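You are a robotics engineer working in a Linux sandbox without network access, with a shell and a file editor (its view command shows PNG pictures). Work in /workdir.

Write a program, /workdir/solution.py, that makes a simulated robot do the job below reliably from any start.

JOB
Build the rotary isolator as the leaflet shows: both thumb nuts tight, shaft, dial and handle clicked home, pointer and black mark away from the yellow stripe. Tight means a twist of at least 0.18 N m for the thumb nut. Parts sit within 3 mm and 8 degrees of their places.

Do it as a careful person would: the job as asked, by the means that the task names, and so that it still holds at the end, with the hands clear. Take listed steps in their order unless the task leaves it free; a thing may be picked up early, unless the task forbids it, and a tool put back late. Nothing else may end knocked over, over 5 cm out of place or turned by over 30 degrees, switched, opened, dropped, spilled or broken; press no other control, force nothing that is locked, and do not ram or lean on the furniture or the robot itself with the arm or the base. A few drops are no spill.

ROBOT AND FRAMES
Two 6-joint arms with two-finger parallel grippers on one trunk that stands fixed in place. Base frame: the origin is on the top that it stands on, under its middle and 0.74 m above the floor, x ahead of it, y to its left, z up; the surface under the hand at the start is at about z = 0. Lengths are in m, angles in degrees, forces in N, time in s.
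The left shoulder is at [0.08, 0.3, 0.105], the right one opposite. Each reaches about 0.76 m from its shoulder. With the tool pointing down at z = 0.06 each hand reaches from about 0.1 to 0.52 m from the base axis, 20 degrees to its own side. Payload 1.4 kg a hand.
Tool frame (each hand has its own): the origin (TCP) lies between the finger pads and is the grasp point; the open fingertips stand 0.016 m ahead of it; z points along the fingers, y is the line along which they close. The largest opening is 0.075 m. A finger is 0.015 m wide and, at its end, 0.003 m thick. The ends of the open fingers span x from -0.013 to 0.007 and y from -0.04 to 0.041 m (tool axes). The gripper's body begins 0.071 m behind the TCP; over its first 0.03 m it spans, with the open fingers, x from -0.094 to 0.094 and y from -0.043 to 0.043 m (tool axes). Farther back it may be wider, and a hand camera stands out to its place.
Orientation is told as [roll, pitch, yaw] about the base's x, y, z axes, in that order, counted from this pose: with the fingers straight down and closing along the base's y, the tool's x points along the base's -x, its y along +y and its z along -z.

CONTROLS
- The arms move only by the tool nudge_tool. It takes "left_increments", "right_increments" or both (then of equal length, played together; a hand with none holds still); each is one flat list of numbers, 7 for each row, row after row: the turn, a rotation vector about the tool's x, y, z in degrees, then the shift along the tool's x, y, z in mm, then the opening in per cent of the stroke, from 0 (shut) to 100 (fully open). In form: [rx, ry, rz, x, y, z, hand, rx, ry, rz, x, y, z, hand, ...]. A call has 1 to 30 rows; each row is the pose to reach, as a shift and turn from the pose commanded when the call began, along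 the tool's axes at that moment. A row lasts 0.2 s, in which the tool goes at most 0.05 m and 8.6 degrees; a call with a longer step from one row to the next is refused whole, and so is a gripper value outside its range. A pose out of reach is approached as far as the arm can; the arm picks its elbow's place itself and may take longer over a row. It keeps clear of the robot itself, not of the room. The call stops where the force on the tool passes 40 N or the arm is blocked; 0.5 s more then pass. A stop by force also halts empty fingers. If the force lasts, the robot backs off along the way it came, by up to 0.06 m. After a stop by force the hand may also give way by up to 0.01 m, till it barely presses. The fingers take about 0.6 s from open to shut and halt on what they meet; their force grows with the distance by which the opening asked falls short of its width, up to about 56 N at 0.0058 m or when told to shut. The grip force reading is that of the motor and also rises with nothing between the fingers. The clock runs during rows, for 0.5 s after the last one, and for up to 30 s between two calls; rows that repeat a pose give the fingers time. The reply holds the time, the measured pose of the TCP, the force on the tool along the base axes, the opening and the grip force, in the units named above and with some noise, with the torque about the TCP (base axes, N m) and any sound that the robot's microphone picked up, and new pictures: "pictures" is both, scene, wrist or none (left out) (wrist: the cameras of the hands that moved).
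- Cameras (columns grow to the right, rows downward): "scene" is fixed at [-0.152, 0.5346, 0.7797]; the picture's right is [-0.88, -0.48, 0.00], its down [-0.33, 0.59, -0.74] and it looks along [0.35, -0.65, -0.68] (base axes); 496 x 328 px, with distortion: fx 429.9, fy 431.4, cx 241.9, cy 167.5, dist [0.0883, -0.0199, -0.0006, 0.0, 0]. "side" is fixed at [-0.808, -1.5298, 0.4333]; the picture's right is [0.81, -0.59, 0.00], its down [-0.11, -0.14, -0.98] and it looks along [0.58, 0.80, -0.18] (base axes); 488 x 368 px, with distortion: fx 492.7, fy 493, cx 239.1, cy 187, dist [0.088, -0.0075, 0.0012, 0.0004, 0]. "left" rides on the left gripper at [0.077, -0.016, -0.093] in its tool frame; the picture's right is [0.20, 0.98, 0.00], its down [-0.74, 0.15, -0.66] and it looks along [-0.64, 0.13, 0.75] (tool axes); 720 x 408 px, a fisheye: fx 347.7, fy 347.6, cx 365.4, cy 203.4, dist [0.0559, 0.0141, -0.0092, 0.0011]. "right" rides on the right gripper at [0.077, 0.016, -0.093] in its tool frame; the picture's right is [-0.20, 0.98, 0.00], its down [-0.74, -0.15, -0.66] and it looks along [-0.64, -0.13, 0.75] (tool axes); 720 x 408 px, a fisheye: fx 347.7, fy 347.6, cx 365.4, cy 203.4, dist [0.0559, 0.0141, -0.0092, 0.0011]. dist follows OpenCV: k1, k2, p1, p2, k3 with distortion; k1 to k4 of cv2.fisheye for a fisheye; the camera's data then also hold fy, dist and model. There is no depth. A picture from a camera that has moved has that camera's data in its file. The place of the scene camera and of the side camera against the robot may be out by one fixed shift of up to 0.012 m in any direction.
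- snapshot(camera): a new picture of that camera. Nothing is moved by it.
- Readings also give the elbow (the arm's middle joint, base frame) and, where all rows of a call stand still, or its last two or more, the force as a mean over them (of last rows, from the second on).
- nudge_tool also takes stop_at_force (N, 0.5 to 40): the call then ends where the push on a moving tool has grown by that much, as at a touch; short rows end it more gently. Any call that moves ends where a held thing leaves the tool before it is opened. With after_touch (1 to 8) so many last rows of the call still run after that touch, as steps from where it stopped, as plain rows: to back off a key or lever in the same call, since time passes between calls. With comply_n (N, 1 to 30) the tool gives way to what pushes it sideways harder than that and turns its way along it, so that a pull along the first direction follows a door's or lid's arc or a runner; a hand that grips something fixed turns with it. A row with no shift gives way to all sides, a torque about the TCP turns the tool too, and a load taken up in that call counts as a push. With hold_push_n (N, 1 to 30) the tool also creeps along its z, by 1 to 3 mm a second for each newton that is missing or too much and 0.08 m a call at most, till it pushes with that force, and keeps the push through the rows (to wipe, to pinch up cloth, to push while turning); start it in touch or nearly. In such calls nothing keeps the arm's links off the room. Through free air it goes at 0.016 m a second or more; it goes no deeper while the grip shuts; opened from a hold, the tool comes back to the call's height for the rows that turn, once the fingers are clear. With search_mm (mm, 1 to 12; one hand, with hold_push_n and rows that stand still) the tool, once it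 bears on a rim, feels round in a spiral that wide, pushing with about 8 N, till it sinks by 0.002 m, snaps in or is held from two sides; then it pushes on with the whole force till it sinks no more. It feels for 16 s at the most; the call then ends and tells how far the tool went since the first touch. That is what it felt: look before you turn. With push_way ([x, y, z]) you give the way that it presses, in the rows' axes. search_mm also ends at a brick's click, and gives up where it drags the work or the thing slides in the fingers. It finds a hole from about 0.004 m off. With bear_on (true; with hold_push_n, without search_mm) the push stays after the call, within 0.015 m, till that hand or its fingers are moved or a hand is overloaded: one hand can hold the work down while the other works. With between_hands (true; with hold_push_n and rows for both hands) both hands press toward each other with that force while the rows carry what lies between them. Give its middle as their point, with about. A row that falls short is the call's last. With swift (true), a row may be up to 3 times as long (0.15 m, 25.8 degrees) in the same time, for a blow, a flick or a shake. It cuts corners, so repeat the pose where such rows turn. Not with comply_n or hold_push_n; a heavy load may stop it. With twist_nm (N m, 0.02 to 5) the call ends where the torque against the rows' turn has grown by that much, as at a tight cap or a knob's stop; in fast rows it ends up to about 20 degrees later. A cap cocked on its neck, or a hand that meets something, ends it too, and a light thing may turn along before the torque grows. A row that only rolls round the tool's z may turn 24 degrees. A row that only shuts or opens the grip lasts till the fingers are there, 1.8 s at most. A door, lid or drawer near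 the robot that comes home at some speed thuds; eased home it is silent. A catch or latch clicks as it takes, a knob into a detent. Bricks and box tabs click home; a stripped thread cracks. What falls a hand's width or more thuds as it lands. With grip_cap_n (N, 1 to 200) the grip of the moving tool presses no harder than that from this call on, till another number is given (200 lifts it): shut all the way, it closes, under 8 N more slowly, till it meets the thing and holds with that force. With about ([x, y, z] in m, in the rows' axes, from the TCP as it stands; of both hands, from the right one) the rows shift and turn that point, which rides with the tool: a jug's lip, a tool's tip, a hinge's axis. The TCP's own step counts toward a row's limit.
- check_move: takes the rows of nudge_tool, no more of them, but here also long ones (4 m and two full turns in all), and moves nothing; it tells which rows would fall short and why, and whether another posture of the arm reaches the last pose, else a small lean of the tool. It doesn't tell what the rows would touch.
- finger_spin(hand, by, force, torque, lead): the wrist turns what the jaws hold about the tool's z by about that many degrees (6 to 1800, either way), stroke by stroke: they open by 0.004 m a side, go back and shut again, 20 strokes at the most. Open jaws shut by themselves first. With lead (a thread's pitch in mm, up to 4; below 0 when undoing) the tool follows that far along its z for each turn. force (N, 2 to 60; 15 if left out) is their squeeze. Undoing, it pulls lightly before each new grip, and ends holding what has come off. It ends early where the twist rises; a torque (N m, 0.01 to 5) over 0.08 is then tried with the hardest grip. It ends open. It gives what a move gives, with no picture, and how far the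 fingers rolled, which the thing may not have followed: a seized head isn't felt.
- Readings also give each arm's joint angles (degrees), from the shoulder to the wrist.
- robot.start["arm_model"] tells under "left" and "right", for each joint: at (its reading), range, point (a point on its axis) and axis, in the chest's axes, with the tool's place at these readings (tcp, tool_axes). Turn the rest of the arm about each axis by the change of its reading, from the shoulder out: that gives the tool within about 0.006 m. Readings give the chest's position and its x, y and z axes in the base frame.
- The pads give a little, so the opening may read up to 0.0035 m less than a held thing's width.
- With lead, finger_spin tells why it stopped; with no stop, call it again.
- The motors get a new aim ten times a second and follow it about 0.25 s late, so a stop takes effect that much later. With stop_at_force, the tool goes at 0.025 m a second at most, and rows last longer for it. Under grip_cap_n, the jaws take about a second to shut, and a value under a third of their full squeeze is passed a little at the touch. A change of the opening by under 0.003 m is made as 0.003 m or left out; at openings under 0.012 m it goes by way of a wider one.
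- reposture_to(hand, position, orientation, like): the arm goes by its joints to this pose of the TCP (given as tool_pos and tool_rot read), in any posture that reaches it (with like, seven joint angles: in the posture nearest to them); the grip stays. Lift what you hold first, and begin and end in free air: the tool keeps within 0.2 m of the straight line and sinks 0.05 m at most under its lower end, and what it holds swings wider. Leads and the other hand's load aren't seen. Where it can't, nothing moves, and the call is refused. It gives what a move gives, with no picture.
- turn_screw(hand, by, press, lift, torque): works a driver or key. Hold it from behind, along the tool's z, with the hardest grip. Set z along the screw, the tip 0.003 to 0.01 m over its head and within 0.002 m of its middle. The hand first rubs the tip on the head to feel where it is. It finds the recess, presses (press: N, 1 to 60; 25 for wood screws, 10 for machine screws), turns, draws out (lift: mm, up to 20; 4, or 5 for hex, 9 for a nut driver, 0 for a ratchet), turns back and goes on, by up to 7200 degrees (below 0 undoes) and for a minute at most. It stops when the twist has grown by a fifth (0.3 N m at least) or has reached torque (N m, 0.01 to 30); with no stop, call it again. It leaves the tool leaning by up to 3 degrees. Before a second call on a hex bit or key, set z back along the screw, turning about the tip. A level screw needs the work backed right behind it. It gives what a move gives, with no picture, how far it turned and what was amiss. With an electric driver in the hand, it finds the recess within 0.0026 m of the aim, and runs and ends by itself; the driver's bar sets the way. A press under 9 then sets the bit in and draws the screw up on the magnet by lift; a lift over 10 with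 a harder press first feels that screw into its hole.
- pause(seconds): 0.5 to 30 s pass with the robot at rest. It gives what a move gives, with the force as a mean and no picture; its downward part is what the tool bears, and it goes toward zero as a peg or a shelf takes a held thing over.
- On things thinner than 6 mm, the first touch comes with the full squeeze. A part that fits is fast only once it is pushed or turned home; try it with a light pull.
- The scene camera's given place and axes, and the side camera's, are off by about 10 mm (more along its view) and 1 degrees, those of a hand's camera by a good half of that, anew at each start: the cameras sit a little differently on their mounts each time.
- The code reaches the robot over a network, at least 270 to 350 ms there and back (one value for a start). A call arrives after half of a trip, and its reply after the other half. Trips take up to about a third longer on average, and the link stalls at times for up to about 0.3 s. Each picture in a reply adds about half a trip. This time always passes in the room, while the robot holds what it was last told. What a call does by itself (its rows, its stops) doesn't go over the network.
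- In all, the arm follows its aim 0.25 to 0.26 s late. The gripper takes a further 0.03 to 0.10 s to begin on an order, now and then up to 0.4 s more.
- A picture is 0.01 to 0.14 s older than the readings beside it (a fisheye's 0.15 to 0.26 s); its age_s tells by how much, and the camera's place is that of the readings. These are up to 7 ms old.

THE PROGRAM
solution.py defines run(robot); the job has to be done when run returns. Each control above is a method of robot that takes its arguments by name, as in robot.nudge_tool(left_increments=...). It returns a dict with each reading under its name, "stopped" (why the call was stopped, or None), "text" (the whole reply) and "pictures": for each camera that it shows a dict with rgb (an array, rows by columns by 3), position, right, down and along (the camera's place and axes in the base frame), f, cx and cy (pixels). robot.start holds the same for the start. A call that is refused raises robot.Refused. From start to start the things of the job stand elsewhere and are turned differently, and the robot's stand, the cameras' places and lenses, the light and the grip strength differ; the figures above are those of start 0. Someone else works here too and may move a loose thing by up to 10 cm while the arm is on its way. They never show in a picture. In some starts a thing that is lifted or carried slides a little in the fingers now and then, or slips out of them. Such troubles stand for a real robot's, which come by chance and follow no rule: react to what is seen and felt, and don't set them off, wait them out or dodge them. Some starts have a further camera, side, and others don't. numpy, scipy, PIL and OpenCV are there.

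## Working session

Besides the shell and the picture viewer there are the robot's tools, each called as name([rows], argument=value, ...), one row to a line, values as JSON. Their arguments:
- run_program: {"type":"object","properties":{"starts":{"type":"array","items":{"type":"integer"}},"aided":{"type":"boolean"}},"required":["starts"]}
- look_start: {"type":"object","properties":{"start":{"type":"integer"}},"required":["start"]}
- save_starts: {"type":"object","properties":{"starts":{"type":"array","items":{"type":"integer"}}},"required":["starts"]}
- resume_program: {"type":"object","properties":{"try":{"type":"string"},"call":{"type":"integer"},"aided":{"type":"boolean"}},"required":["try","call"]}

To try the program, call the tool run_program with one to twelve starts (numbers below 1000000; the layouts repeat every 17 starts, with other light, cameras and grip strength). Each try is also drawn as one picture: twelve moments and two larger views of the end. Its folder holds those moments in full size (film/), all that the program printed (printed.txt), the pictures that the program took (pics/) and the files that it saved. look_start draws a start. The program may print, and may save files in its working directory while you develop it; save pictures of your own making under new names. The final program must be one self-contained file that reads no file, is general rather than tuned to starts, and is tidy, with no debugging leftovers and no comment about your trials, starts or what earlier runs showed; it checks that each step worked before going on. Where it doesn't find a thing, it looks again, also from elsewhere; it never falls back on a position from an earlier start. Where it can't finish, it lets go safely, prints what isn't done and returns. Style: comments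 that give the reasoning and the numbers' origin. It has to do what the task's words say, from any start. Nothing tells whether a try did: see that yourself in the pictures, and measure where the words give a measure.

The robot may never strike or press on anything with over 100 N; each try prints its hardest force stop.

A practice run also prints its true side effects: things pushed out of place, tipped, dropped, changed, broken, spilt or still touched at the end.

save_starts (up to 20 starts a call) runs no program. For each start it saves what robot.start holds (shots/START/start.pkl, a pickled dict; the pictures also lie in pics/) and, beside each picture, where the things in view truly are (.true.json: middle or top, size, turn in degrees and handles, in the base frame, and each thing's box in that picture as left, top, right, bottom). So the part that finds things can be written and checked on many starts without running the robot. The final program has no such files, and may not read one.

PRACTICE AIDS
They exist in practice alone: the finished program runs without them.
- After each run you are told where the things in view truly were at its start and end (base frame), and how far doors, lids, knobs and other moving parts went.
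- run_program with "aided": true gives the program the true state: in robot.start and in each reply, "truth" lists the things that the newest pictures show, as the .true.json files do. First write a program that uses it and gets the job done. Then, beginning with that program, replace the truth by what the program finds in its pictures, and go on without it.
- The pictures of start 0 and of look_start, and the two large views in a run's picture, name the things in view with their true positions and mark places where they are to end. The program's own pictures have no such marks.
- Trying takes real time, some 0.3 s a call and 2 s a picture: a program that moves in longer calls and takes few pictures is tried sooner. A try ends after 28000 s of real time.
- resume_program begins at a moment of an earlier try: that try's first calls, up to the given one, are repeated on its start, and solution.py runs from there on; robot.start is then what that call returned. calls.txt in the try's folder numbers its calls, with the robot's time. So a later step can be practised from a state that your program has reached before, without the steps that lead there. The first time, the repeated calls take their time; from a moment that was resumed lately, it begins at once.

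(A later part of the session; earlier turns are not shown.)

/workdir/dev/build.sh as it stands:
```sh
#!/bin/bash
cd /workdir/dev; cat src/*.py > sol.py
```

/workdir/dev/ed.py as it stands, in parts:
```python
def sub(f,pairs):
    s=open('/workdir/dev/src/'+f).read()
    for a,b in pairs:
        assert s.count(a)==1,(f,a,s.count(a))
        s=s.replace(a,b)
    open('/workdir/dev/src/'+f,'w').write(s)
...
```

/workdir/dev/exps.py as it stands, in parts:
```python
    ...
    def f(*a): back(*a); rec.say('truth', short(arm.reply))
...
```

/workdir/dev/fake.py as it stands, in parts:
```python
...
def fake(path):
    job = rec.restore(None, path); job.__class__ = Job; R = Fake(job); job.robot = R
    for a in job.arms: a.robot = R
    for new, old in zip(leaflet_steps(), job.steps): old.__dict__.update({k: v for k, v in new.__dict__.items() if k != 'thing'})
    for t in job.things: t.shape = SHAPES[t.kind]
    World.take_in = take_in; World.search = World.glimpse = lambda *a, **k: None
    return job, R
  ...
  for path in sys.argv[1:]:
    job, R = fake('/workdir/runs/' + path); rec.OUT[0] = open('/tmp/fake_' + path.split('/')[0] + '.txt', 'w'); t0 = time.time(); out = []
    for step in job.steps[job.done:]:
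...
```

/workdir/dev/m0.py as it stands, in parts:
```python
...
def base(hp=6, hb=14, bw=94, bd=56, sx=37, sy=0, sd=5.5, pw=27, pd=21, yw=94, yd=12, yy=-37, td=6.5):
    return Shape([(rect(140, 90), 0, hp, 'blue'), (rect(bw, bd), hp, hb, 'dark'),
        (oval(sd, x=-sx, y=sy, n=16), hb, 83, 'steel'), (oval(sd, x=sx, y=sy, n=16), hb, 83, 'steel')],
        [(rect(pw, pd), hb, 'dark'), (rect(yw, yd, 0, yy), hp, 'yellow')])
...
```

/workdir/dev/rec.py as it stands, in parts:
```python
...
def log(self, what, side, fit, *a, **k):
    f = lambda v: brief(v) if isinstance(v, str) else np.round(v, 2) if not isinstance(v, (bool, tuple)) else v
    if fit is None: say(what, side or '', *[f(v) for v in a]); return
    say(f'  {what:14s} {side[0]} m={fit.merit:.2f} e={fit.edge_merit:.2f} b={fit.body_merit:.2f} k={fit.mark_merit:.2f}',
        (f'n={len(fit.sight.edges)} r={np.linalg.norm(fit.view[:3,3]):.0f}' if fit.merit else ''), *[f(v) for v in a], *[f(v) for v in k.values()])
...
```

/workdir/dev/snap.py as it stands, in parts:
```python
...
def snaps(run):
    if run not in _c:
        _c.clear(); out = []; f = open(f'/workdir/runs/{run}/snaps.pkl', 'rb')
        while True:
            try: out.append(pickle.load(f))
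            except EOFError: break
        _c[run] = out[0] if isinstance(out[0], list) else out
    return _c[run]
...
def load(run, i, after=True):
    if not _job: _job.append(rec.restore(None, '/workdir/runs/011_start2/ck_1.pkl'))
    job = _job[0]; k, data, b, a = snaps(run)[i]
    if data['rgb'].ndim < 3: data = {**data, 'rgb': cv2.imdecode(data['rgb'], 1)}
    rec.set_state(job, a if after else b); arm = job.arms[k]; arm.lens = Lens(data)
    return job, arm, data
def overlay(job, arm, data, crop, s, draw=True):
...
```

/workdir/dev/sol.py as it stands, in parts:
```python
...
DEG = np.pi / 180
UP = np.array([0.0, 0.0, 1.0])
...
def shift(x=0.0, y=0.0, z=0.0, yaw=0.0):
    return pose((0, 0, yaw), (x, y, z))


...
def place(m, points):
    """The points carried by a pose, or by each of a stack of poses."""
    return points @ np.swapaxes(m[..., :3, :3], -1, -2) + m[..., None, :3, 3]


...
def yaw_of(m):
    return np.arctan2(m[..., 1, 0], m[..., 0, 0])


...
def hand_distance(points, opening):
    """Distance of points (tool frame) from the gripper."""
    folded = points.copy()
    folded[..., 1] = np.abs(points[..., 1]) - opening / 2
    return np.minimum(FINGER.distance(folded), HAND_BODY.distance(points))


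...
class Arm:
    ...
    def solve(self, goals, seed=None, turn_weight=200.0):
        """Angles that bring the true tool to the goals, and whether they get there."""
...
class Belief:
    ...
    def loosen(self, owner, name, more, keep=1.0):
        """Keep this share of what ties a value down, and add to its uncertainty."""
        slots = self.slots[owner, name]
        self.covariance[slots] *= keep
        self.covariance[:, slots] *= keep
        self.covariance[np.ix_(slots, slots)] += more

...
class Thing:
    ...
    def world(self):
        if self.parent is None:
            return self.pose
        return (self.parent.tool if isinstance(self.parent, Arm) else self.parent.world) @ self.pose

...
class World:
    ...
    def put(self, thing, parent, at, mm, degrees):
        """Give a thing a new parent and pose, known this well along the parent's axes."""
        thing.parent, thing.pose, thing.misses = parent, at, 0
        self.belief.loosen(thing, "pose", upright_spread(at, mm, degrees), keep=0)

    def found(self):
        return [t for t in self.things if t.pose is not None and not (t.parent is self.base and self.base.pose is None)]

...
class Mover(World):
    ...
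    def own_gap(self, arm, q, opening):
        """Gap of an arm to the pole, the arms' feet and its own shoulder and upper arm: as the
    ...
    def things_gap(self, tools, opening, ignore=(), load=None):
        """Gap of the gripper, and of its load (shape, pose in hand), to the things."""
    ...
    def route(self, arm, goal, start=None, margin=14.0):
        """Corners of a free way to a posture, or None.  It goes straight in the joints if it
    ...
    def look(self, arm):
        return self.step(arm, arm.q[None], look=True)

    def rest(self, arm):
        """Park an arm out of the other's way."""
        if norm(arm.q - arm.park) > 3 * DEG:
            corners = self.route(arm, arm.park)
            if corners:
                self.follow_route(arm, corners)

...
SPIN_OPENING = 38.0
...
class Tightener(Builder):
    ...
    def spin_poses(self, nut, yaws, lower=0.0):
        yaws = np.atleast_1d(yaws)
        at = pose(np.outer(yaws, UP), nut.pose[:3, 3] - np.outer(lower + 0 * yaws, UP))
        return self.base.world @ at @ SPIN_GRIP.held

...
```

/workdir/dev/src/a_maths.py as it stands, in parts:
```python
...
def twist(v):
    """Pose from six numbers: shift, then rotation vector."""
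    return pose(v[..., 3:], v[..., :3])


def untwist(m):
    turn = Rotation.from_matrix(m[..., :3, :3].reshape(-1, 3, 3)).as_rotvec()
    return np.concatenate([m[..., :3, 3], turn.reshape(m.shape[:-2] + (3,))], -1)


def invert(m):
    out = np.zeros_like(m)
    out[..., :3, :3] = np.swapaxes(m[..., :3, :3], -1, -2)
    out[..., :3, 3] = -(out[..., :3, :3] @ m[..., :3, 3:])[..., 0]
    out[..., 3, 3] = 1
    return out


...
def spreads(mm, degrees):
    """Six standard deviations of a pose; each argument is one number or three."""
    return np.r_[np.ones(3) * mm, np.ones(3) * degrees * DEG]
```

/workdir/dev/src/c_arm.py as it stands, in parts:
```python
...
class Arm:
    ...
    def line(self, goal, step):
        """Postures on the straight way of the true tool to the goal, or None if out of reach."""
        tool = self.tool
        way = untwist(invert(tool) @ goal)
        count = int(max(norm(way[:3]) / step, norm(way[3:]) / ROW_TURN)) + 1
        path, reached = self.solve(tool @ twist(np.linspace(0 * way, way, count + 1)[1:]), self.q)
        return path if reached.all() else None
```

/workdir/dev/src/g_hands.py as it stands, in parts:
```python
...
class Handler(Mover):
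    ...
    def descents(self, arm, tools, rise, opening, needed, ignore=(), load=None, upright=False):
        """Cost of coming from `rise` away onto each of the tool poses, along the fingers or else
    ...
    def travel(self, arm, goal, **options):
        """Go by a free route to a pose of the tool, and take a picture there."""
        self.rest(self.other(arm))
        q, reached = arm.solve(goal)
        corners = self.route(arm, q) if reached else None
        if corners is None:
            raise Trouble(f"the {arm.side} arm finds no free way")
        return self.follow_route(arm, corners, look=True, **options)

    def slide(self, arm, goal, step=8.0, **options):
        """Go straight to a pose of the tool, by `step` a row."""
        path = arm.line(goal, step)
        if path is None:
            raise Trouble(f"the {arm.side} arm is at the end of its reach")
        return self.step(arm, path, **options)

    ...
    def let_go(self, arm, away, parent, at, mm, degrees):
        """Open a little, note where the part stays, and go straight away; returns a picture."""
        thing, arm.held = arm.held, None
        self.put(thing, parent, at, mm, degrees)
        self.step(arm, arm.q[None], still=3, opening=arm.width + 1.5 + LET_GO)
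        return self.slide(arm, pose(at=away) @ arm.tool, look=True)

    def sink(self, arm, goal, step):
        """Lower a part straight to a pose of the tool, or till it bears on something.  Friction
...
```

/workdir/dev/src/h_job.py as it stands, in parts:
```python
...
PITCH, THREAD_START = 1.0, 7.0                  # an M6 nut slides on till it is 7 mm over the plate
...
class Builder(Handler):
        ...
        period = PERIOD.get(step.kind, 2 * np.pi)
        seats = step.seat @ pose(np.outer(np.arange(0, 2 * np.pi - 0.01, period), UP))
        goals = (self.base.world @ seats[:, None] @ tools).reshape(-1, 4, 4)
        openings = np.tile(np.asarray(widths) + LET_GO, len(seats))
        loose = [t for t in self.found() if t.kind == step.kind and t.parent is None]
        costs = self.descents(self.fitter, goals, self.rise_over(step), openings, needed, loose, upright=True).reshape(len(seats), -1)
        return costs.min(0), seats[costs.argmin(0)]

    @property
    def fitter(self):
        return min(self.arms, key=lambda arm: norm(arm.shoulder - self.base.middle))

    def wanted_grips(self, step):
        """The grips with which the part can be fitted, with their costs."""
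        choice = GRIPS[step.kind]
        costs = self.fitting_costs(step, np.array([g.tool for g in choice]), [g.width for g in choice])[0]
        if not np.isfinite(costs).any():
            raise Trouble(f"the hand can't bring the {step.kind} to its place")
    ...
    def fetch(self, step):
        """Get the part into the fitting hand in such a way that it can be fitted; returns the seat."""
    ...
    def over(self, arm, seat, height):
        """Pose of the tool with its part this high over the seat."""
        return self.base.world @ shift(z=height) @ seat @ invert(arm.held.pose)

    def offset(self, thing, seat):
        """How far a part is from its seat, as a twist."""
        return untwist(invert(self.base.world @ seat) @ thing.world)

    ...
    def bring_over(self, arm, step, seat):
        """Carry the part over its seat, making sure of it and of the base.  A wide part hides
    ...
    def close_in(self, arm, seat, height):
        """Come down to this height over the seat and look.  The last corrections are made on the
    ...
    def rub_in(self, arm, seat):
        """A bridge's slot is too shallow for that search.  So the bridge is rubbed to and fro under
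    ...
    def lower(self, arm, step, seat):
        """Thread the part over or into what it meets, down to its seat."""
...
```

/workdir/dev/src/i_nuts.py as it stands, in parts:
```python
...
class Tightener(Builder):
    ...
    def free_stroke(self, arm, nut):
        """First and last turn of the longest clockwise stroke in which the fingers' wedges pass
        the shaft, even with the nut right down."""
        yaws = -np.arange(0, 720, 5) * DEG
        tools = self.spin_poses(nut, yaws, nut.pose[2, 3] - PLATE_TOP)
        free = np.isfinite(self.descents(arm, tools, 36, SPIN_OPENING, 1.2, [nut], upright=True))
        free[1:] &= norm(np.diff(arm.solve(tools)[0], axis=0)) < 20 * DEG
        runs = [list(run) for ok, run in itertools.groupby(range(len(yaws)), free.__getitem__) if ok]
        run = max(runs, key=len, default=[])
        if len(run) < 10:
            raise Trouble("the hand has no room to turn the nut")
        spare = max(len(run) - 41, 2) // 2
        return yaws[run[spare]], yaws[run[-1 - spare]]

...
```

```bash
cd /workdir/dev && sed -i "s/if not isinstance(v, (bool, tuple)) else v/if not isinstance(v, (bool, tuple, type(None))) else v/" rec.py && cat > fk.sh <<'E'
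#!/bin/bash
cd /workdir/dev; bash build.sh; export OMP_NUM_THREADS=1 OPENBLAS_NUM_THREADS=1
for r in ${@:-028_start30 028_start31 028_start32 028_start33 028_start34 028_start35 028_start36 027_start20 028_start38 028_start39 028_start40 028_start46 027_start24 027_start25 027_start26 027_start27 027_start28}; do echo $r/ck_e.pkl; done | timeout 570 xargs -P2 -n1 python fake.py 2>&1 | grep -vE '^    |^Traceback' | sed -E 's/(brown|black|grey |bridg|end p|handl|shaft|cam|nut|dial)://g; s#/ck_e.pkl##' | cut -c1-200 | uniq | head -40
E
time bash fk.sh
```

```text
155 MB 028_start31 22 25 21 20 25 21 20 37 21 21 24 70 99 22 22 | 472 calls 160 pics 3111 rows 42 s
155 MB 028_start30 22 25 33 20 39 20 21 25 21 32 26 74 91 21 24 | 496 calls 169 pics 3438 rows 56 s
158 MB 028_start32 22 38 20 21 37 21 21 24 21 33 25 156 108 22 23 | 594 calls 202 pics 3607 rows 48 s
156 MB 028_start33 22 24 20 32 25 22 21 37 20 21 24 71 96 23 21 | 481 calls 165 pics 3201 rows 46 s
170 MB 028_start34 21 38 22 20 24 20 20 26 21 21 24 70 91 22 22 | 463 calls 158 pics 3104 rows 43 s
154 MB 028_start35 22 40 20 43 25 20 20 25 21 20 26 94 75 21 22 | 496 calls 170 pics 3418 rows 54 s
153 MB 028_start36 24 24 20 21 24 43 20 37 21 21 24 75 95 21 22 | 494 calls 170 pics 3324 rows 53 s
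159 MB 027_start20 22 26 20 20 37 20 33 24 21 21 37 74 93 22 22 | 494 calls 169 pics 3428 rows 59 s
156 MB 028_start38 22 24 20 20 26 20 31 24 21 21 24 70 98 33 21 | 476 calls 165 pics 3164 rows 46 s
165 MB 028_start39 22 25 20 32 24 21 20 38 20 20 38 73 100 21 24 | 500 calls 170 pics 3390 rows 56 s
164 MB 028_start40 23 25 20 21 24 20 20 38 20 21 25 74 92 33 22 | 479 calls 164 pics 3204 rows 53 s
165 MB 027_start24 22 38 20 20 24 20 20 25 21 21 25 72 98 21 21 | 469 calls 160 pics 3113 rows 42 s
grey deck: the right arm finds no free way
grey deck: the left arm finds no free way
152 MB 028_start46 22 24 21 21 25 20 20 37 20 20 24 92 76 21 22 | 467 calls 160 pics 3083 rows 61 s
160 MB 027_start25 22 24 21 20 24 32 20 38 21 33 25 70 97 22 22 | 493 calls 170 pics 3374 rows 49 s
156 MB 027_start26 23 36 21 32 24 20 20 25 20 32 38 75 97 22 32 | 518 calls 181 pics 3542 rows 66 s
160 MB 027_start27 22 25 20 32 26 20 20 24 31 21 24 72 101 23 23 | 486 calls 166 pics 3339 rows 39 s
159 MB 027_start28 22 25 21 20 25 20 20 37 21 34 38 73 96 22 21 | 496 calls 170 pics 3266 rows 44 s
real	7m27.480s
user	14m17.244s
sys	0m3.981s
```

```bash
cd /workdir/dev && grep -H "^free" /tmp/fake_0*.txt | sed 's#/tmp/fake_##; s#.txt:free##' | paste - - | cut -c1-80; grep -E "^(move|fetch|TROUBLE|STEP)" /tmp/fake_028_start46.txt | sed -n 14,26p | cut -c1-150; grep -h "^move" /tmp/fake_0*.txt | grep right | cut -c1-120
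```

```text
027_start20  -300.0 175.0	027_start20  -70.0 120.0
027_start24  -295.0 180.0	027_start24  -70.0 110.0
027_start25  -295.0 180.0	027_start25  -70.0 110.0
027_start26  -295.0 175.0	027_start26  -70.0 110.0
027_start27  -285.0 190.0	027_start27  -70.0 105.0
027_start28  -295.0 180.0	027_start28  -70.0 110.0
028_start30  -300.0 175.0	028_start30  -70.0 120.0
028_start31  -295.0 180.0	028_start31  -70.0 110.0
028_start32  -285.0 60.0	028_start32  -70.0 95.0
028_start33  -295.0 180.0	028_start33  -70.0 110.0
028_start34  -295.0 180.0	028_start34  -70.0 120.0
028_start35  -345.0 125.0	028_start35  -70.0 165.0
028_start36  -300.0 170.0	028_start36  -70.0 115.0
028_start38  -295.0 180.0	028_start38  -70.0 110.0
028_start39  -295.0 180.0	028_start39  -70.0 110.0
028_start40  -300.0 170.0	028_start40  -70.0 125.0
028_start46  -350.0 125.0	028_start46  -70.0 165.0
fetch  bridge ((0.0, 90, 20, 0, 0, 0), np.float64(2.6))
STEP  grey deck 0
fetch  grey deck
move  grey deck right (-37, 0, 30, 0, 0, 0) 7.03 [190.  -4.] -72.03
TROUBLE  the right arm finds no free way
STEP  grey deck 1
fetch  grey deck
move  grey deck left (-39, 180, -12, -15, 0, 0) 10.15 [190. -31.] 25.07
TROUBLE  the left arm finds no free way
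STEP  grey deck 2
fetch  grey deck
move  grey deck right (-37, 0, 30, 0, 0, 0) 10.61 [196.  17.] 150.31
fetch  grey deck ((-37, 0, 0, 0, 0, 0), np.float64(1.1))
move  bridge right (13, 180, -35, 0, 0, 0) 12.24 [ 175. -490.] -167.79
move  cam right (0.0, 0, 0, 0, 0, 0) 4.43 [ 139. -127.] -37.19
move  bridge right (0.0, 0, 0, 0, 0, 0) 3.26 [ 220. -466.] -175.22
move  brown deck right (37, 180, 10, 0, 0, 0) 2.91 [412. -37.] 108.9
move  bridge right (0.0, 0, 0, 0, 0, 0) 3.82 [412. -94.] 165.79
move  bridge right (0.0, 180, 0, 0, 0, 0) 3.14 [ 295. -403.] -47.92
move  handle right (0.0, 270, -20, 0, 0, 0) 4.71 [ 265. -274.] -135.17
move  bridge right (0.0, 0, 0, 0, 0, 0) 3.53 [ 271. -406.] 144.0
move  cam right (0.0, 0, 0, 0, 0, 0) 3.3 [ 247. -388.] 141.64
move  cam right (0.0, 180, 0, 0, 0, 0) 4.73 [ 325. -403.] -105.07
move  bridge right (-13, 0, -12, 0, 0, 15) 13.33 [ 199. -439.] 121.36
move  bridge right (13, 180, -25, 0, 0, -15) 15.44 [ 250. -445.] 34.98
move  bridge right (0.0, 270, 0, 0, 0, 0) 3.78 [280. -16.] -80.98
move  brown deck right (-39, 0, 25, 15, 0, 0) 12.36 [ 337. -592.] -155.67
move  bridge right (0.0, 0, 0, 0, 0, 0) 3.58 [ 277. -409.] 135.22
move  bridge right (0.0, 180, 0, 0, 0, 0) 3.91 [ 241. -241.] -30.91
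move  cam right (0.0, 180, -20, 0, 0, 0) 7.33 [ 232. -385.] -120.35
move  cam right (0.0, 270, -20, 0, 0, 0) 6.14 [ 154. -448.] -117.75
move  bridge right (0.0, 0, 0, 0, 0, 0) 6.11 [ 172. -496.] 137.23
move  dial right (0.0, 270, -30, 0, 0, 0) 5.72 [ 247. -343.] 153.69
move  bridge right (0.0, 90, -10, 0, 0, 0) 5.4 [ 313. -412.] 140.09
move  dial right (15, 180, -12, 0, 0, 0) 10.49 [ 139. -127.] 38.63
move  grey deck right (-37, 0, 30, 0, 0, 0) 7.03 [190.  -4.] -72.03
move  grey deck right (-37, 0, 30, 0, 0, 0) 10.61 [196.  17.] 150.31
```

```bash
cd /workdir/dev && cat > t32.py <<'E'
import sys, fake, rec
from sol import *
job, R = fake.fake('/workdir/runs/' + sys.argv[1] + '/ck_e.pkl'); arm = job.arms[0]
print(job.base.world[:3, 3], yaw_of(job.base.world) / DEG, arm.errors[:6] / DEG)
for step in job.steps[:11]:
    t = next(t for t in job.found() if t.kind == step.kind and t.parent is None); job.put(t, job.base, step.seat, 1, 1)
for x in (-38, 38):
    nut = next(t for t in job.found() if t.kind == 'nut' and t.parent is None); job.put(nut, job.base, shift(x, 0, 69), 1, 1)
    yaws = -np.arange(0, 360, 10) * DEG
    print('yaw ', ' '.join(f'{-y / DEG / 10:3.0f}' for y in yaws))
    for up in (0, 36):
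        tools = job.spin_poses(nut, yaws, -up); q, ok = arm.solve(tools)
        print('play', ' '.join(f'{v:3.0f}' if o else '  -' for v, o in zip(np.minimum(q - arm.low, arm.high - q).min(1) / DEG, ok)))
        print('jnt ', ' '.join(f'{v + 1:3d}' for v in np.minimum(q - arm.low, arm.high - q).argmin(1)))
        print('own ', ' '.join(f'{v:3.0f}' for v in job.own_gap(arm, q, SPIN_OPENING)))
        if not up: print('thng', ' '.join(f'{v:3.0f}' for v in job.things_gap(tools, SPIN_OPENING, [nut])))
E
python t32.py 028_start32
```

```text
[297.6  -46.09   0.1 ] -90.61967248657051 [-0.84  0.55 -0.23 -1.17 -1.33  0.41]
yaw   -0   1   2   3   4   5   6   7   8   9  10  11  12  13  14  15  16  17  18  19  20  21  22  23  24  25  26  27  28  29  30  31  32  33  34  35
play   9   9   8   8   8   8   8   9   9  10  10  11  12  13  13  13   3   -   -   -   -   -   -   -   -   -   -   -   2  12  14  13  12  11  11  10
jnt    4   4   4   4   4   4   4   4   4   4   4   4   4   4   4   6   6   6   6   6   6   6   6   6   6   6   6   6   6   6   4   4   4   4   4   4
own  142 131 123 119 121 126 136 149 165 170 162 162 162 162 162 163 165 167 173 181 189 185  78  97 112 125 139 148 149 145 142 145 155 143 143 143
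thng   7   6   5   5   4   2   2   2   2   2   2   2   1  -0  -1  -0   3   4   5   4   4  -0  -1  -0   1   2   2   2   2   2   2   2   4   5   5   6
play   1   0   -   -   -   -   -   0   0   1   2   3   4   4   5   6   3   -   -   -   -   -   -   -   -   -   -   -   2   6   5   5   4   3   2   1
jnt    4   4   4   4   4   4   4   4   4   4   4   4   4   4   4   4   6   6   6   6   6   6   6   6   6   6   6   6   6   4   4   4   4   4   4   4
own  122 109 101  98  99 105 115 128 145 163 178 178 171 171 171 174 173 176 173 181 181 176  88 108 122 136 150 158 161 160 159 168 171 167 156 138
yaw   -0   1   2   3   4   5   6   7   8   9  10  11  12  13  14  15  16  17  18  19  20  21  22  23  24  25  26  27  28  29  30  31  32  33  34  35
play  15  15  15  14  14  14  14  14  15  15  15  16  16  16  17  17  13   2   -   -   -   -   -   -   -   -   -   -   -   5  15  17  17  16  16  16
jnt    4   4   4   4   4   4   4   4   4   4   4   4   4   4   4   4   6   6   6   6   6   6   6   6   6   6   6   6   6   6   6   4   4   4   4   4
own  144 131 121 115 113 115 121 131 144 159 162 162 162 162 160 157 155 154 161 162 158 151 143  74  93 112 116 124 129 131 131 131 140 143 143 149
thng   5   4   3  -0  -1  -0   1   2   2   2   2   2   2   2   4   5   5   6   7   6   5   5   4   2   2   2   2   2   2   2   1  -0  -1  -0   3   4
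play   7   7   6   6   6   6   6   6   6   7   7   7   8   8   9   9   9   2   -   -   -   -   -   -   -   -   -   -   -   4   9   9   9   8   8   8
jnt    4   4   4   4   4   4   4   4   4   4   4   4   4   4   4   4   4   6   6   6   6   6   6   6   6   6   6   6   6   6   4   4   4   4   4   4
own  135 121 110 103 101 103 109 120 133 149 166 177 171 171 171 169 168 166 163 160 156 150 143  84 103 122 133 142 150 152 152 152 152 156 156 151
```

```bash
cd /workdir/dev && cat > /tmp/e3.py <<'E'
import sys; sys.path.insert(0, '/workdir/dev')
from ed import *
sub('c_arm.py', [('''    @property
    def tool(self):''', '''    def approach(self, goals, seed=None):
        """The same, but with a joint at its limit the tool may lean by up to 4 degrees."""
        q, reached = self.solve(goals, seed)
        return (q, reached) if reached.all() else self.solve(goals, q, turn_weight=7.0)

    @property
    def tool(self):'''),
('path, reached = self.solve(tool @ twist(', 'path, reached = self.approach(tool @ twist(')])
sub('g_hands.py', [('''        q, reached = arm.solve(goal)
        corners = self.route(arm, q) if reached else None
        if corners is None:
''', '''        q, reached = arm.approach(goal)
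        corners = self.route(arm, q) if reached else None
        if reached and corners is None:
            self.rest(arm)
            corners = self.route(arm, q)
        if corners is None:
''')])
sub('h_job.py', [('q, reached = arm.solve(goal)', 'q, reached = arm.approach(goal)')])
sub('i_nuts.py', [('self.descents(arm, tools, 36, SPIN_OPENING', 'self.descents(arm, tools, THREAD_START + 5, SPIN_OPENING')])
E
python /tmp/e3.py; bash build.sh; grep CHECKPOINT ../runs/028_start39/dev.txt | head -5; cat >> exps.py <<'E'

def rub(job, R):
    step, arm = job.steps[job.done], job.fitter
    seat = job.fetch(step); job.bring_over(arm, step, seat); thing = arm.held
    S = [1, 1, 1, 57.3, 57.3, 57.3]
    for x, y in ((0, 0), (0, 2), (0, -2), (1.5, 0), (-1.5, 1.5), (0, 3), (1.5, -2), (0, -3)):
        b = shift(x, y) @ seat
        job.close_in(arm, b, 4.5); job.sink(arm, job.over(arm, b, -0.5), 1.3)
        a = job.offset(thing, seat) * S; f = arm.force; p = job.base.world
        job.rub_in(arm, b)
        job.belief.loosen(job.base, "pose", np.diag(spreads((1, 1, 0), (0, 0, 1)) ** 2)); job.look(arm)
        print((x, y), 'sunk', a[:3].round(1), 'fz', f[2], 'rubbed', (job.offset(thing, seat) * S).round(1), 'fz', arm.force[2], 'base', (untwist(invert(p) @ job.base.world) * S)[[0, 1, 5]].round(1), thing in job.fits)
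        job.slide(arm, job.over(arm, seat, 14), step=4.0, still=1)
    job.lower(arm, step, seat); job.let_go(arm, 22 * UP, job.base, seat, (0.6, 0.6, 1.0), (1, 1, 2))
E
head -5 exps.py; echo '{"ck":"028_start39/ck_3.pkl","exp":"rub"}' > cfg.json
```

```text
CHECKPOINT e 16
CHECKPOINT 1 44
CHECKPOINT 2 83
CHECKPOINT 3 106
CHECKPOINT 4 179
import rec
from sol import *
def brief(r):
    return ' | '.join(l for l in r['text'].split('\n') if not l.startswith(('left_', 'right_', 'chest', 'clock', 'right joints', 'left joints')))
def deck1(job, R):
```

resume_program(try="028_start39", call=106)

```text
start 39: the program ran to its end; ended at 519 s after 145 calls; force stops 0; side effects: is deck1 is still touched; is bridge1 is still touched; picture: runs/034_start39/film.png
truly, at the start (base frame, m): contact deck middle [0.15, -0.089, 0.008], turned 151.0 degrees; contact bridge middle [0.143, -0.006, 0.005], turned 143.0 degrees; switch cam middle [0.351, -0.289, 0.006], turned 178.0 degrees; contact deck middle [0.374, 0.076, 0.008], turned -75.0 degrees; contact bridge middle [0.235, -0.436, 0.005], turned 67.0 degrees; switch cam middle [0.27, -0.337, 0.006], turned -112.0 degrees; contact deck middle [0.401, 0.294, 0.008], turned 133.0 degrees; contact bridge middle [0.17, -0.299, 0.005], turned 45.0 degrees; switch cam middle [0.436, -0.185, 0.006], turned -119.0 degrees; end plate middle [0.27, 0.194, 0.007], turned 173.0 degrees; square shaft middle [0.332, -0.01, 0.047], turned -62.0 degrees; thumb nut middle [0.408, -0.399, 0.007], turned -84.0 degrees; thumb nut middle [0.39, -0.493, 0.007], turned 71.0 degrees; dial plate middle [0.276, -0.274, 0.012], turned -104.0 degrees; switch handle middle [0.205, -0.531, 0.015], turned 13.0 degrees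; isolator base middle [0.295, -0.15, 0.042], turned -90.0 degrees
truly, at the end (base frame, m): contact deck middle [0.299, -0.149, 0.024], turned -91.0 degrees; contact bridge middle [0.281, -0.147, 0.03], turned 88.0 degrees; switch cam middle [0.351, -0.289, 0.006], turned 178.0 degrees; contact deck middle [0.374, 0.076, 0.008], turned -75.0 degrees; contact bridge middle [0.235, -0.436, 0.005], turned 67.0 degrees; switch cam middle [0.299, -0.149, 0.026], turned -90.0 degrees; contact deck middle [0.401, 0.294, 0.008], turned 133.0 degrees; contact bridge middle [0.319, -0.406, 0.005], turned 141.0 degrees; switch cam middle [0.436, -0.185, 0.006], turned -119.0 degrees; end plate middle [0.27, 0.194, 0.007], turned 173.0 degrees; square shaft middle [0.298, -0.149, 0.057], turned -90.0 degrees; thumb nut middle [0.408, -0.399, 0.007], turned -84.0 degrees; thumb nut middle [0.39, -0.493, 0.007], turned 71.0 degrees; dial plate middle [0.276, -0.274, 0.012], turned -104.0 degrees; switch handle middle [0.205, -0.531, 0.015], turned 13.0 degrees; isolator base middle [0.298, -0.149, 0.042], turned -90.0 degrees
(0, 0) sunk [ 0.6 -3.2  1. ] fz 26.7 rubbed [ 1.5 -9.9  5.4 -0.6  0.4  1.2] fz 25.4 base [ 0.2 -0.4  0. ] True
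(0, 2) sunk [ 2.9 -5.7  3.1] fz 7.3 rubbed [ 3.  -2.6  2.9 -0.4 -0.2  0.7] fz 2.5 base [-0.4  3.1 -0.3] True
(0, -2) sunk [1.4 1.3 1.8] fz 6.3 rubbed [ 3.5 -0.9  1.8 -0.5  0.   0.7] fz 2.1 base [0.7 0.3 0. ] True
(1.5, 0) sunk [-1.1 -1.9  4.1] fz 5.2 rubbed [-0.7 -2.4  4.2 -0.9 -0.3 -0.2] fz 6.9 base [-0.2 -0.2  0.1] True
(-1.5, 1.5) sunk [ 2.2 -2.1  2. ] fz 7.8 rubbed [ 2.8 -1.9  2.2 -0.6  0.6  0.4] fz 1.1 base [ 0.   0.2 -0.1] True
(0, 3) sunk [-0.7 -2.4  4.2] fz 6.2 rubbed [ 0.1 -2.6  4.3 -0.5  0.1  0.2] fz 8.9 base [0. 0. 0.] True
(1.5, -2) sunk [-2.8 -0.3  2.9] fz 8.6 rubbed [-2.4 -1.9  3.9 -1.   1.   0.2] fz 2.7 base [ 0.  -0.  -0.1] True
(0, -3) sunk [2.8 1.4 1.3] fz 6.5 rubbed [ 4.1 -0.8  2.  -1.3 -1.1 -0.1] fz 0.1 base [-0.3 -0.1  0.1] True
STOP the bridge does not go on
done 3 cpu 14 wall 533 MB 248
```

```bash
cd /workdir/dev && grep -vE "^  (brown|black|grey|shaft|cam|nut|dial|handle|end|new)|^check" ../runs/034_start39/dev.txt | grep -vE "^  bridge.* r=[2-5][0-9][0-9]" | cut -c1-130 | sed -n '1,200p' | grep -nE "" | sed -n '1,200p' | awk 'NR>=1' | grep -E "fetch|move|held|at |sink|rub|PIC|settle" | sed -n '18,62p'; cat snap.py | head -30
```

```text
28:PIC 4 call 125
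31:fetch  bridge ((0.0, 90, 30, 0, 0, 0), np.float64(2.8))
32:PIC 5 call 127
35:settle  1.55 [-0.33  1.28 -1.48 -0.22 -0.07 -0.07]
36:settle  0.42 [ 0.54  0.1   0.74  0.22  0.03 -0.14]
37:PIC 6 call 131
40:settle  1.63 [-1.16 -1.36 -1.39  0.25 -0.03  0.03]
41:settle  0.78 [-0.29 -0.6   0.3   0.2   0.07 -0.06]
42:settle  0.25 [-0.14 -0.12 -0.41  0.11 -0.13 -0.07]
44:PIC 7 call 136
48:held  [   7.74   -0.18   19.08 -107.49 -107.79   33.2 ]
49:PIC 8 call 138
52:held  [   8.11   -0.17   18.53 -107.69 -108.11   32.94]
53:settle  1.35 [-1.57  0.5  -2.64 -0.04  0.07 -0.14]
54:settle  0.98 [-1.22  0.31 -0.65 -0.11 -0.13 -0.23]
55:PIC 9 call 142
58:held  [   8.1    -0.28   18.51 -107.93 -108.24   32.89]
59:settle  1.72 [-2.16  0.25 -1.46 -0.34 -0.66 -0.35]
60:settle  2.61 [-2.65  1.15 -0.58 -0.29 -0.46 -0.25]
61:settle  2.85 [-3.48  1.15 -1.83 -0.29 -0.46 -0.25]
62:settle  2.96 [-3.12  1.62 -1.21 -0.16 -0.56 -0.1 ]
63:settle  3.13 [-3.67  1.62 -2.04 -0.16 -0.56 -0.1 ]
64:settle  2.66 [-2.28  1.33  0.07 -0.28 -0.66  0.13]
65:settle  2.73 [-2.67  1.33 -0.51 -0.28 -0.66  0.13]
66:settle  3.05 [-2.73  1.45 -0.23 -0.29 -0.67  0.53]
67:settle  3.08 [-2.89  1.45 -0.48 -0.29 -0.67  0.53]
68:settle  3.51 [-2.93  1.64  0.38 -0.25 -0.67  0.45]
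69:sink  [2.97 0.44 1.5 ] [-8.1 -1.2 26.7] None
70:held  [   8.1    -0.28   18.51 -107.93 -108.24   32.89]
71:rub  [-6.3  0.5 24.4] None
72:PIC 10 call 151
76:settle  14.71 [11.81 -7.03 -3.36  1.11  3.01 -1.16]
77:settle  9.7 [ 8.17 -4.93 -0.86  0.91  2.32 -1.03]
78:PIC 11 call 155
81:held  [   4.6    -0.41   15.59 -108.16 -106.65   33.99]
82:settle  11.56 [ 9.92 -4.81 -2.45  0.56  2.59 -0.48]
83:settle  10.6 [ 8.62 -4.93 -2.14  0.56  2.09 -1.32]
84:settle  10.54 [ 7.76 -4.93 -3.37  0.56  2.09 -1.32]
85:settle  10.31 [ 8.02 -5.19 -2.16  0.99  1.78 -1.57]
86:settle  10.27 [ 7.44 -5.19 -2.98  0.99  1.78 -1.57]
87:settle  5.28 [-3.02  2.2   3.01 -0.01 -1.04  0.97]
88:settle  5.28 [-3.42  2.2   2.44 -0.01 -1.04  0.97]
89:settle  5.58 [-4.46  2.87  0.67 -0.69 -1.05  1.11]
90:settle  5.6 [-4.63  2.87  0.42 -0.69 -1.05  1.11]
91:settle  5.55 [-3.91  3.8   0.36 -0.85 -0.83  0.65]
"""snap.py RUN i,j,.. [crop x0,y0,x1,y1 (upright)] [scale] [n = no overlay]: pictures with the filter's outlines"""
import sys, pickle, glob, rec, mont, sol
from sol import *
_c = {}
def snaps(run):
    if run not in _c:
        _c.clear(); out = []; f = open(f'/workdir/runs/{run}/snaps.pkl', 'rb')
        while True:
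            try: out.append(pickle.load(f))
            except EOFError: break
        _c[run] = out[0] if isinstance(out[0], list) else out
    return _c[run]
_job = []
def load(run, i, after=True):
    if not _job: _job.append(rec.restore(None, '/workdir/runs/011_start2/ck_1.pkl'))
    job = _job[0]; k, data, b, a = snaps(run)[i]
    if data['rgb'].ndim < 3: data = {**data, 'rgb': cv2.imdecode(data['rgb'], 1)}
    rec.set_state(job, a if after else b); arm = job.arms[k]; arm.lens = Lens(data)
    return job, arm, data
def overlay(job, arm, data, crop, s, draw=True):
    x0, y0, x1, y1 = crop; im = cv2.resize(data['rgb'][::-1, ::-1][y0:y1, x0:x1], None, fx=s, fy=s, interpolation=cv2.INTER_CUBIC)
    class P: lens = arm.lens
    for t in job.found() if draw else []:
        view = job.expect(arm, t)[0]
        if view[2, 3] < 0: continue
        sight = Sight(P, t.shape, view, job.cover(arm, t), most=5000)
        if len(sight.edges):
            for u, v in ((arm.lens.size - 1 - sight.outline(view)[1] - [x0, y0] + .5) * s - .5):
                cv2.circle(im, (int(u * 8), int(v * 8)), 7, (255, 0, 255) if t.parent is arm else (0, 255, 255) if t.parent else (255, 255, 0), -1, cv2.LINE_AA, 3)
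    return im
```

```bash
cd /workdir/dev && cat > t33.py <<'E'
import sys, snap
from sol import *
np.set_printoptions(precision=1, suppress=True, linewidth=150)
for i in map(int, sys.argv[2].split(',')):
    job, arm, data = snap.load(sys.argv[1], i)
    print(i, 'opening', arm.opening, 'tool in base', (invert(job.base.world) @ arm.tool)[:3, 3], 'z axis', (invert(job.base.world) @ arm.tool)[:3, 2].round(2), 'x', (invert(job.base.world) @ arm.tool)[:3, 0].round(2))
    for t in job.found():
        if t is job.base or t.parent is job.base:
            P = place(invert(arm.tool) @ t.world, t.shape.points); d = hand_distance(P, arm.opening); k = d.argmin()
            print('   ', t.kind, round(float(d[k]), 1), 'part pt', t.shape.points[k], 'tool', P[k])
E
python t33.py 034_start39 9,10,11; python snap.py 034_start39 9,10 120,0,600,408 1.5
```

```text
9 opening 34.8 tool in base [ -0.5 -22.6  50.2] z axis [-0.   0.6 -0.8] x [ 0.  -0.8 -0.6]
    base 7.2 part pt [-35.4  -0.5  83. ] tool [-37.1  34.6 -14.4]
    shaft 12.1 part pt [-3.8 -3.8 58.8] tool [-32.   -4.8  -0.2]
    brown deck 6.8 part pt [-28.  -21.6  16. ] tool [10.7 27.4 16.1]
    cam 8.9 part pt [-7.7  7.5 11. ] tool [-0.7 -8.5 24.7]
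10 opening 34.8 tool in base [ -1.8 -15.4  40.6] z axis [-0.   0.6 -0.8] x [ 0.  -0.8 -0.6]
    base 1.7 part pt [-35.4  -0.5  83. ] tool [-36.9  33.4 -25.8]
    shaft 6.4 part pt [-12.  10.   6.] tool [ 10.6 -13.7  22.9]
    brown deck 3.6 part pt [-28.  -19.1  16. ] tool [ 9.3 26.1  5.4]
    cam 6.0 part pt [-9.5  0.  10.3] tool [ -5.7 -11.4  17.7]
11 opening 34.8 tool in base [  4.3 -32.7  39.7] z axis [ 0.   0.5 -0.8] x [-0.  -0.8 -0.5]
    base 5.6 part pt [-18.2 -28.   16. ] tool [ 8.7 22.8 22.1]
    shaft 9.1 part pt [ 3.8  3.8 54.8] tool [-37.8   8.1  -5.6]
    brown deck 1.0 part pt [-16.2 -26.8   7. ] tool [ 5.3 20.7 17.5]
    cam 7.1 part pt [ 5.9 10.2 10.3] tool [-13.   10.4  20.4]
27
```

View /workdir/v/a.png

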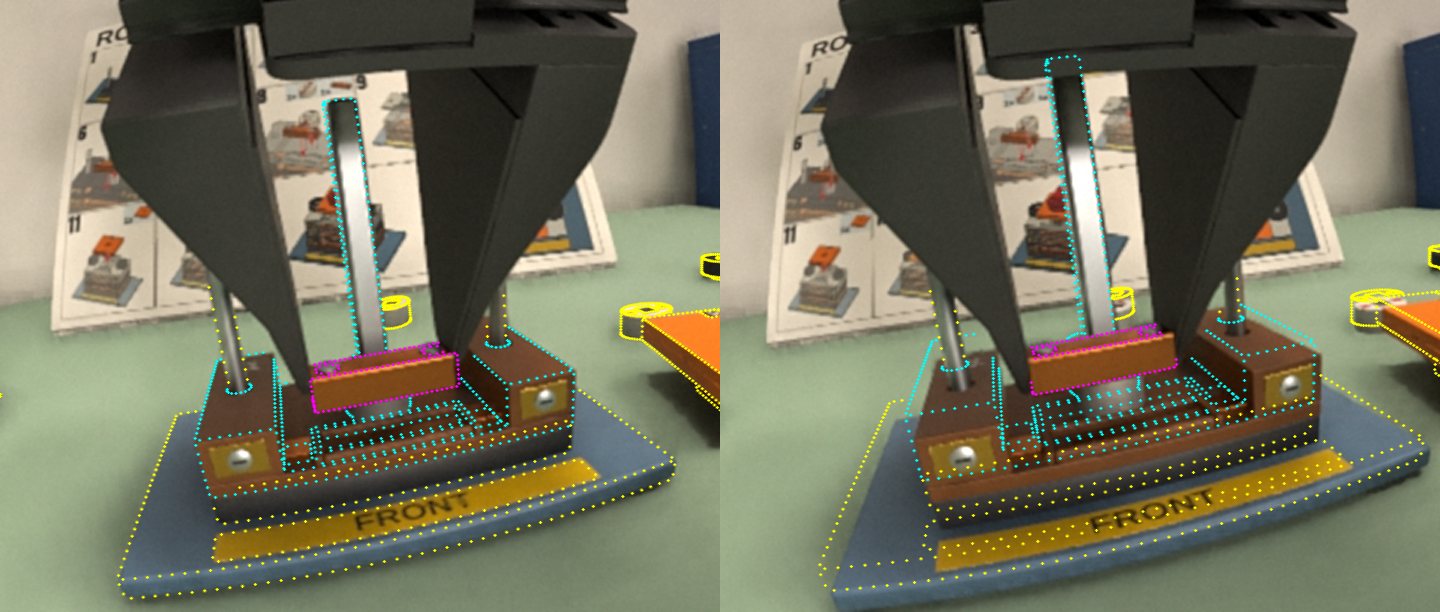

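View /workdir/runs/034_start39/film.png

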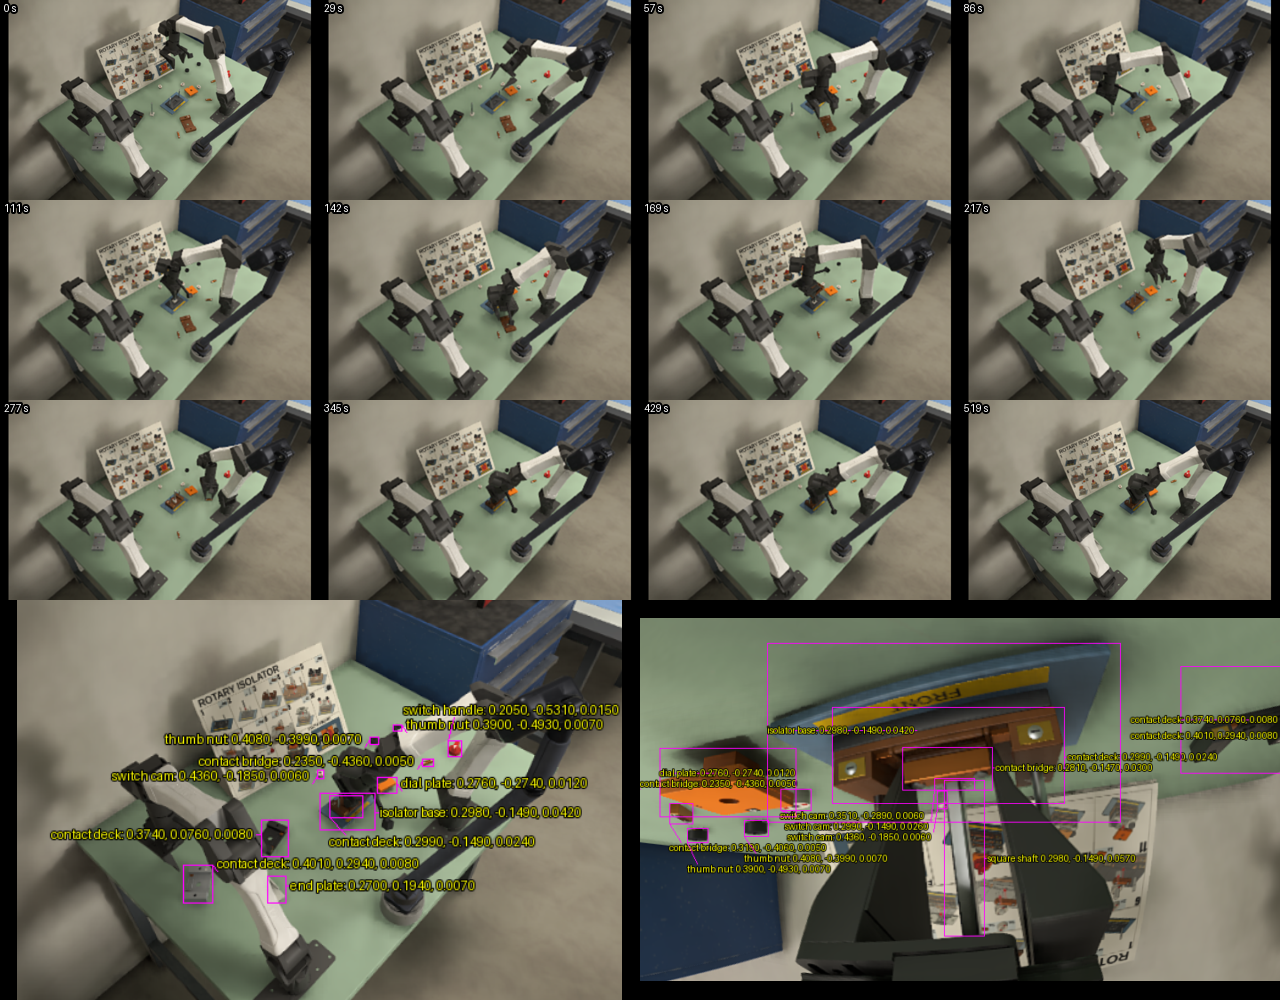

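```bash
cd /workdir && ls runs/034_start39/film | head -20 && python -c "
import cv2, glob, numpy as np
F = sorted(glob.glob('runs/034_start39/film/*'))
ims = [cv2.imread(F[i]) for i in (6, 9, 5, 11)]; print(ims[0].shape)
h, w = ims[0].shape[:2]
out = [cv2.resize(im[int(.18*h):int(.72*h), int(.45*w):int(.85*w)], None, fx=3.2*496/w, fy=3.2*496/w, interpolation=cv2.INTER_CUBIC) for im in ims]
cv2.imwrite('v/a.png', np.vstack([np.hstack(out[:2]), np.hstack(out[2:])]))"
```

```text
00_0s.png
01_29s.png
02_57s.png
03_86s.png
04_111s.png
05_142s.png
06_169s.png
07_217s.png
08_277s.png
09_345s.png
10_429s.png
11_519s.png
(400, 640, 3)
```

View /workdir/v/a.png

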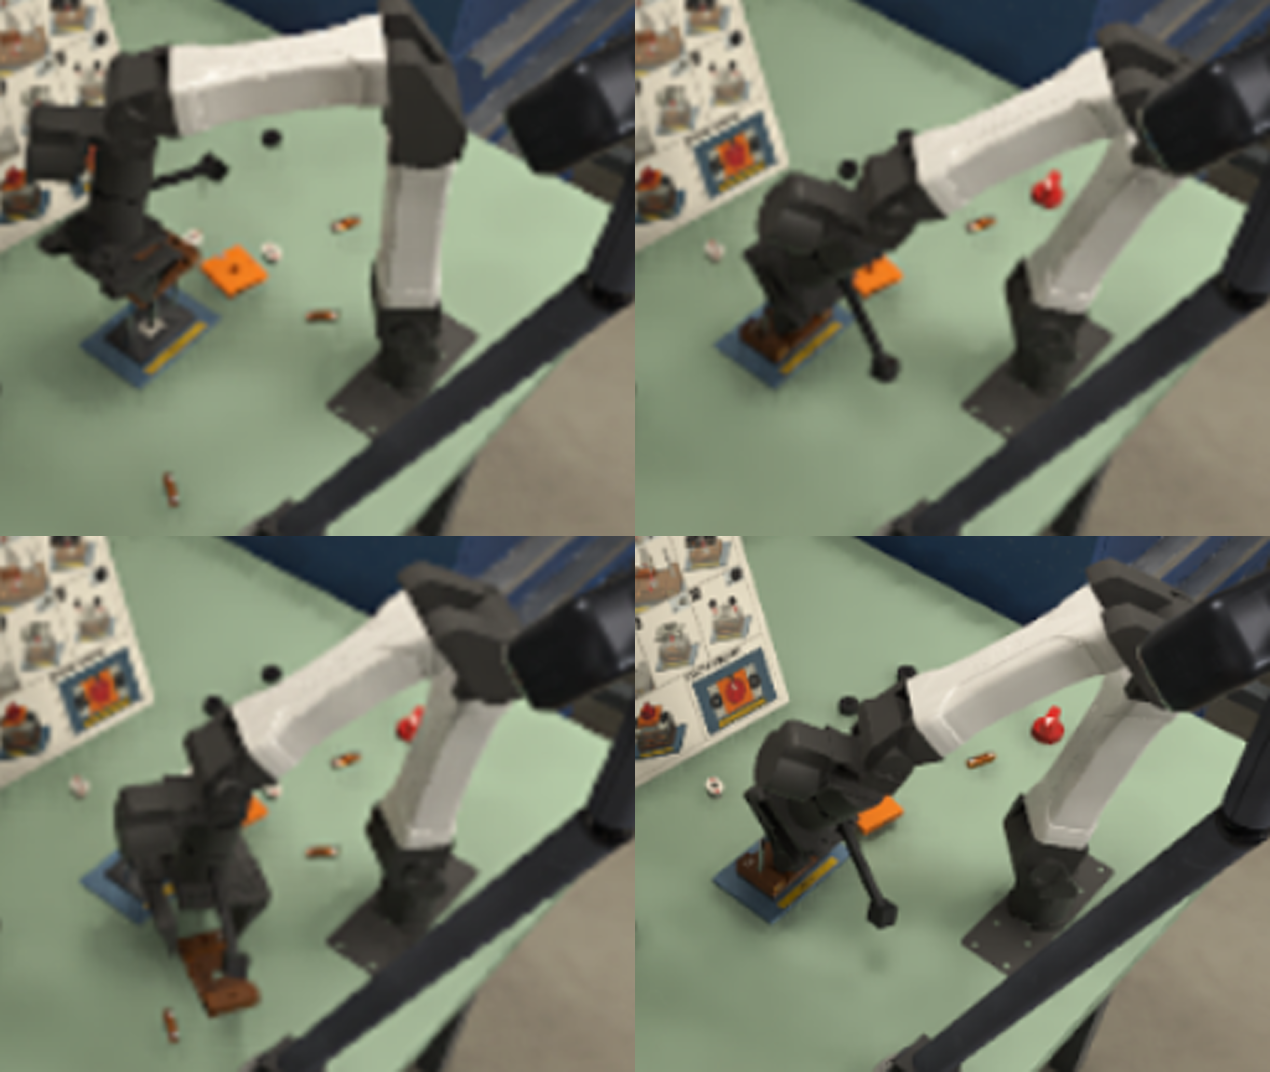

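```bash
cd /workdir/dev && python - <<'E'
import snap, cv2, numpy as np
S = snap.snaps('034_start39'); print(len(S))
out = []
for i, d in ((9, False), (9, True), (26, False), (26, True)):
    job, arm, data = snap.load('034_start39', i)
    im = snap.overlay(job, arm, data, (270, 215, 490, 345), 3.4, d)
    out.append((255 * (im / 255.) ** 0.6).astype(np.uint8))
cv2.imwrite('/workdir/v/a.png', np.vstack([np.hstack(out[:2]), np.hstack(out[2:])])[..., ::-1])
E
```

```text
27
```

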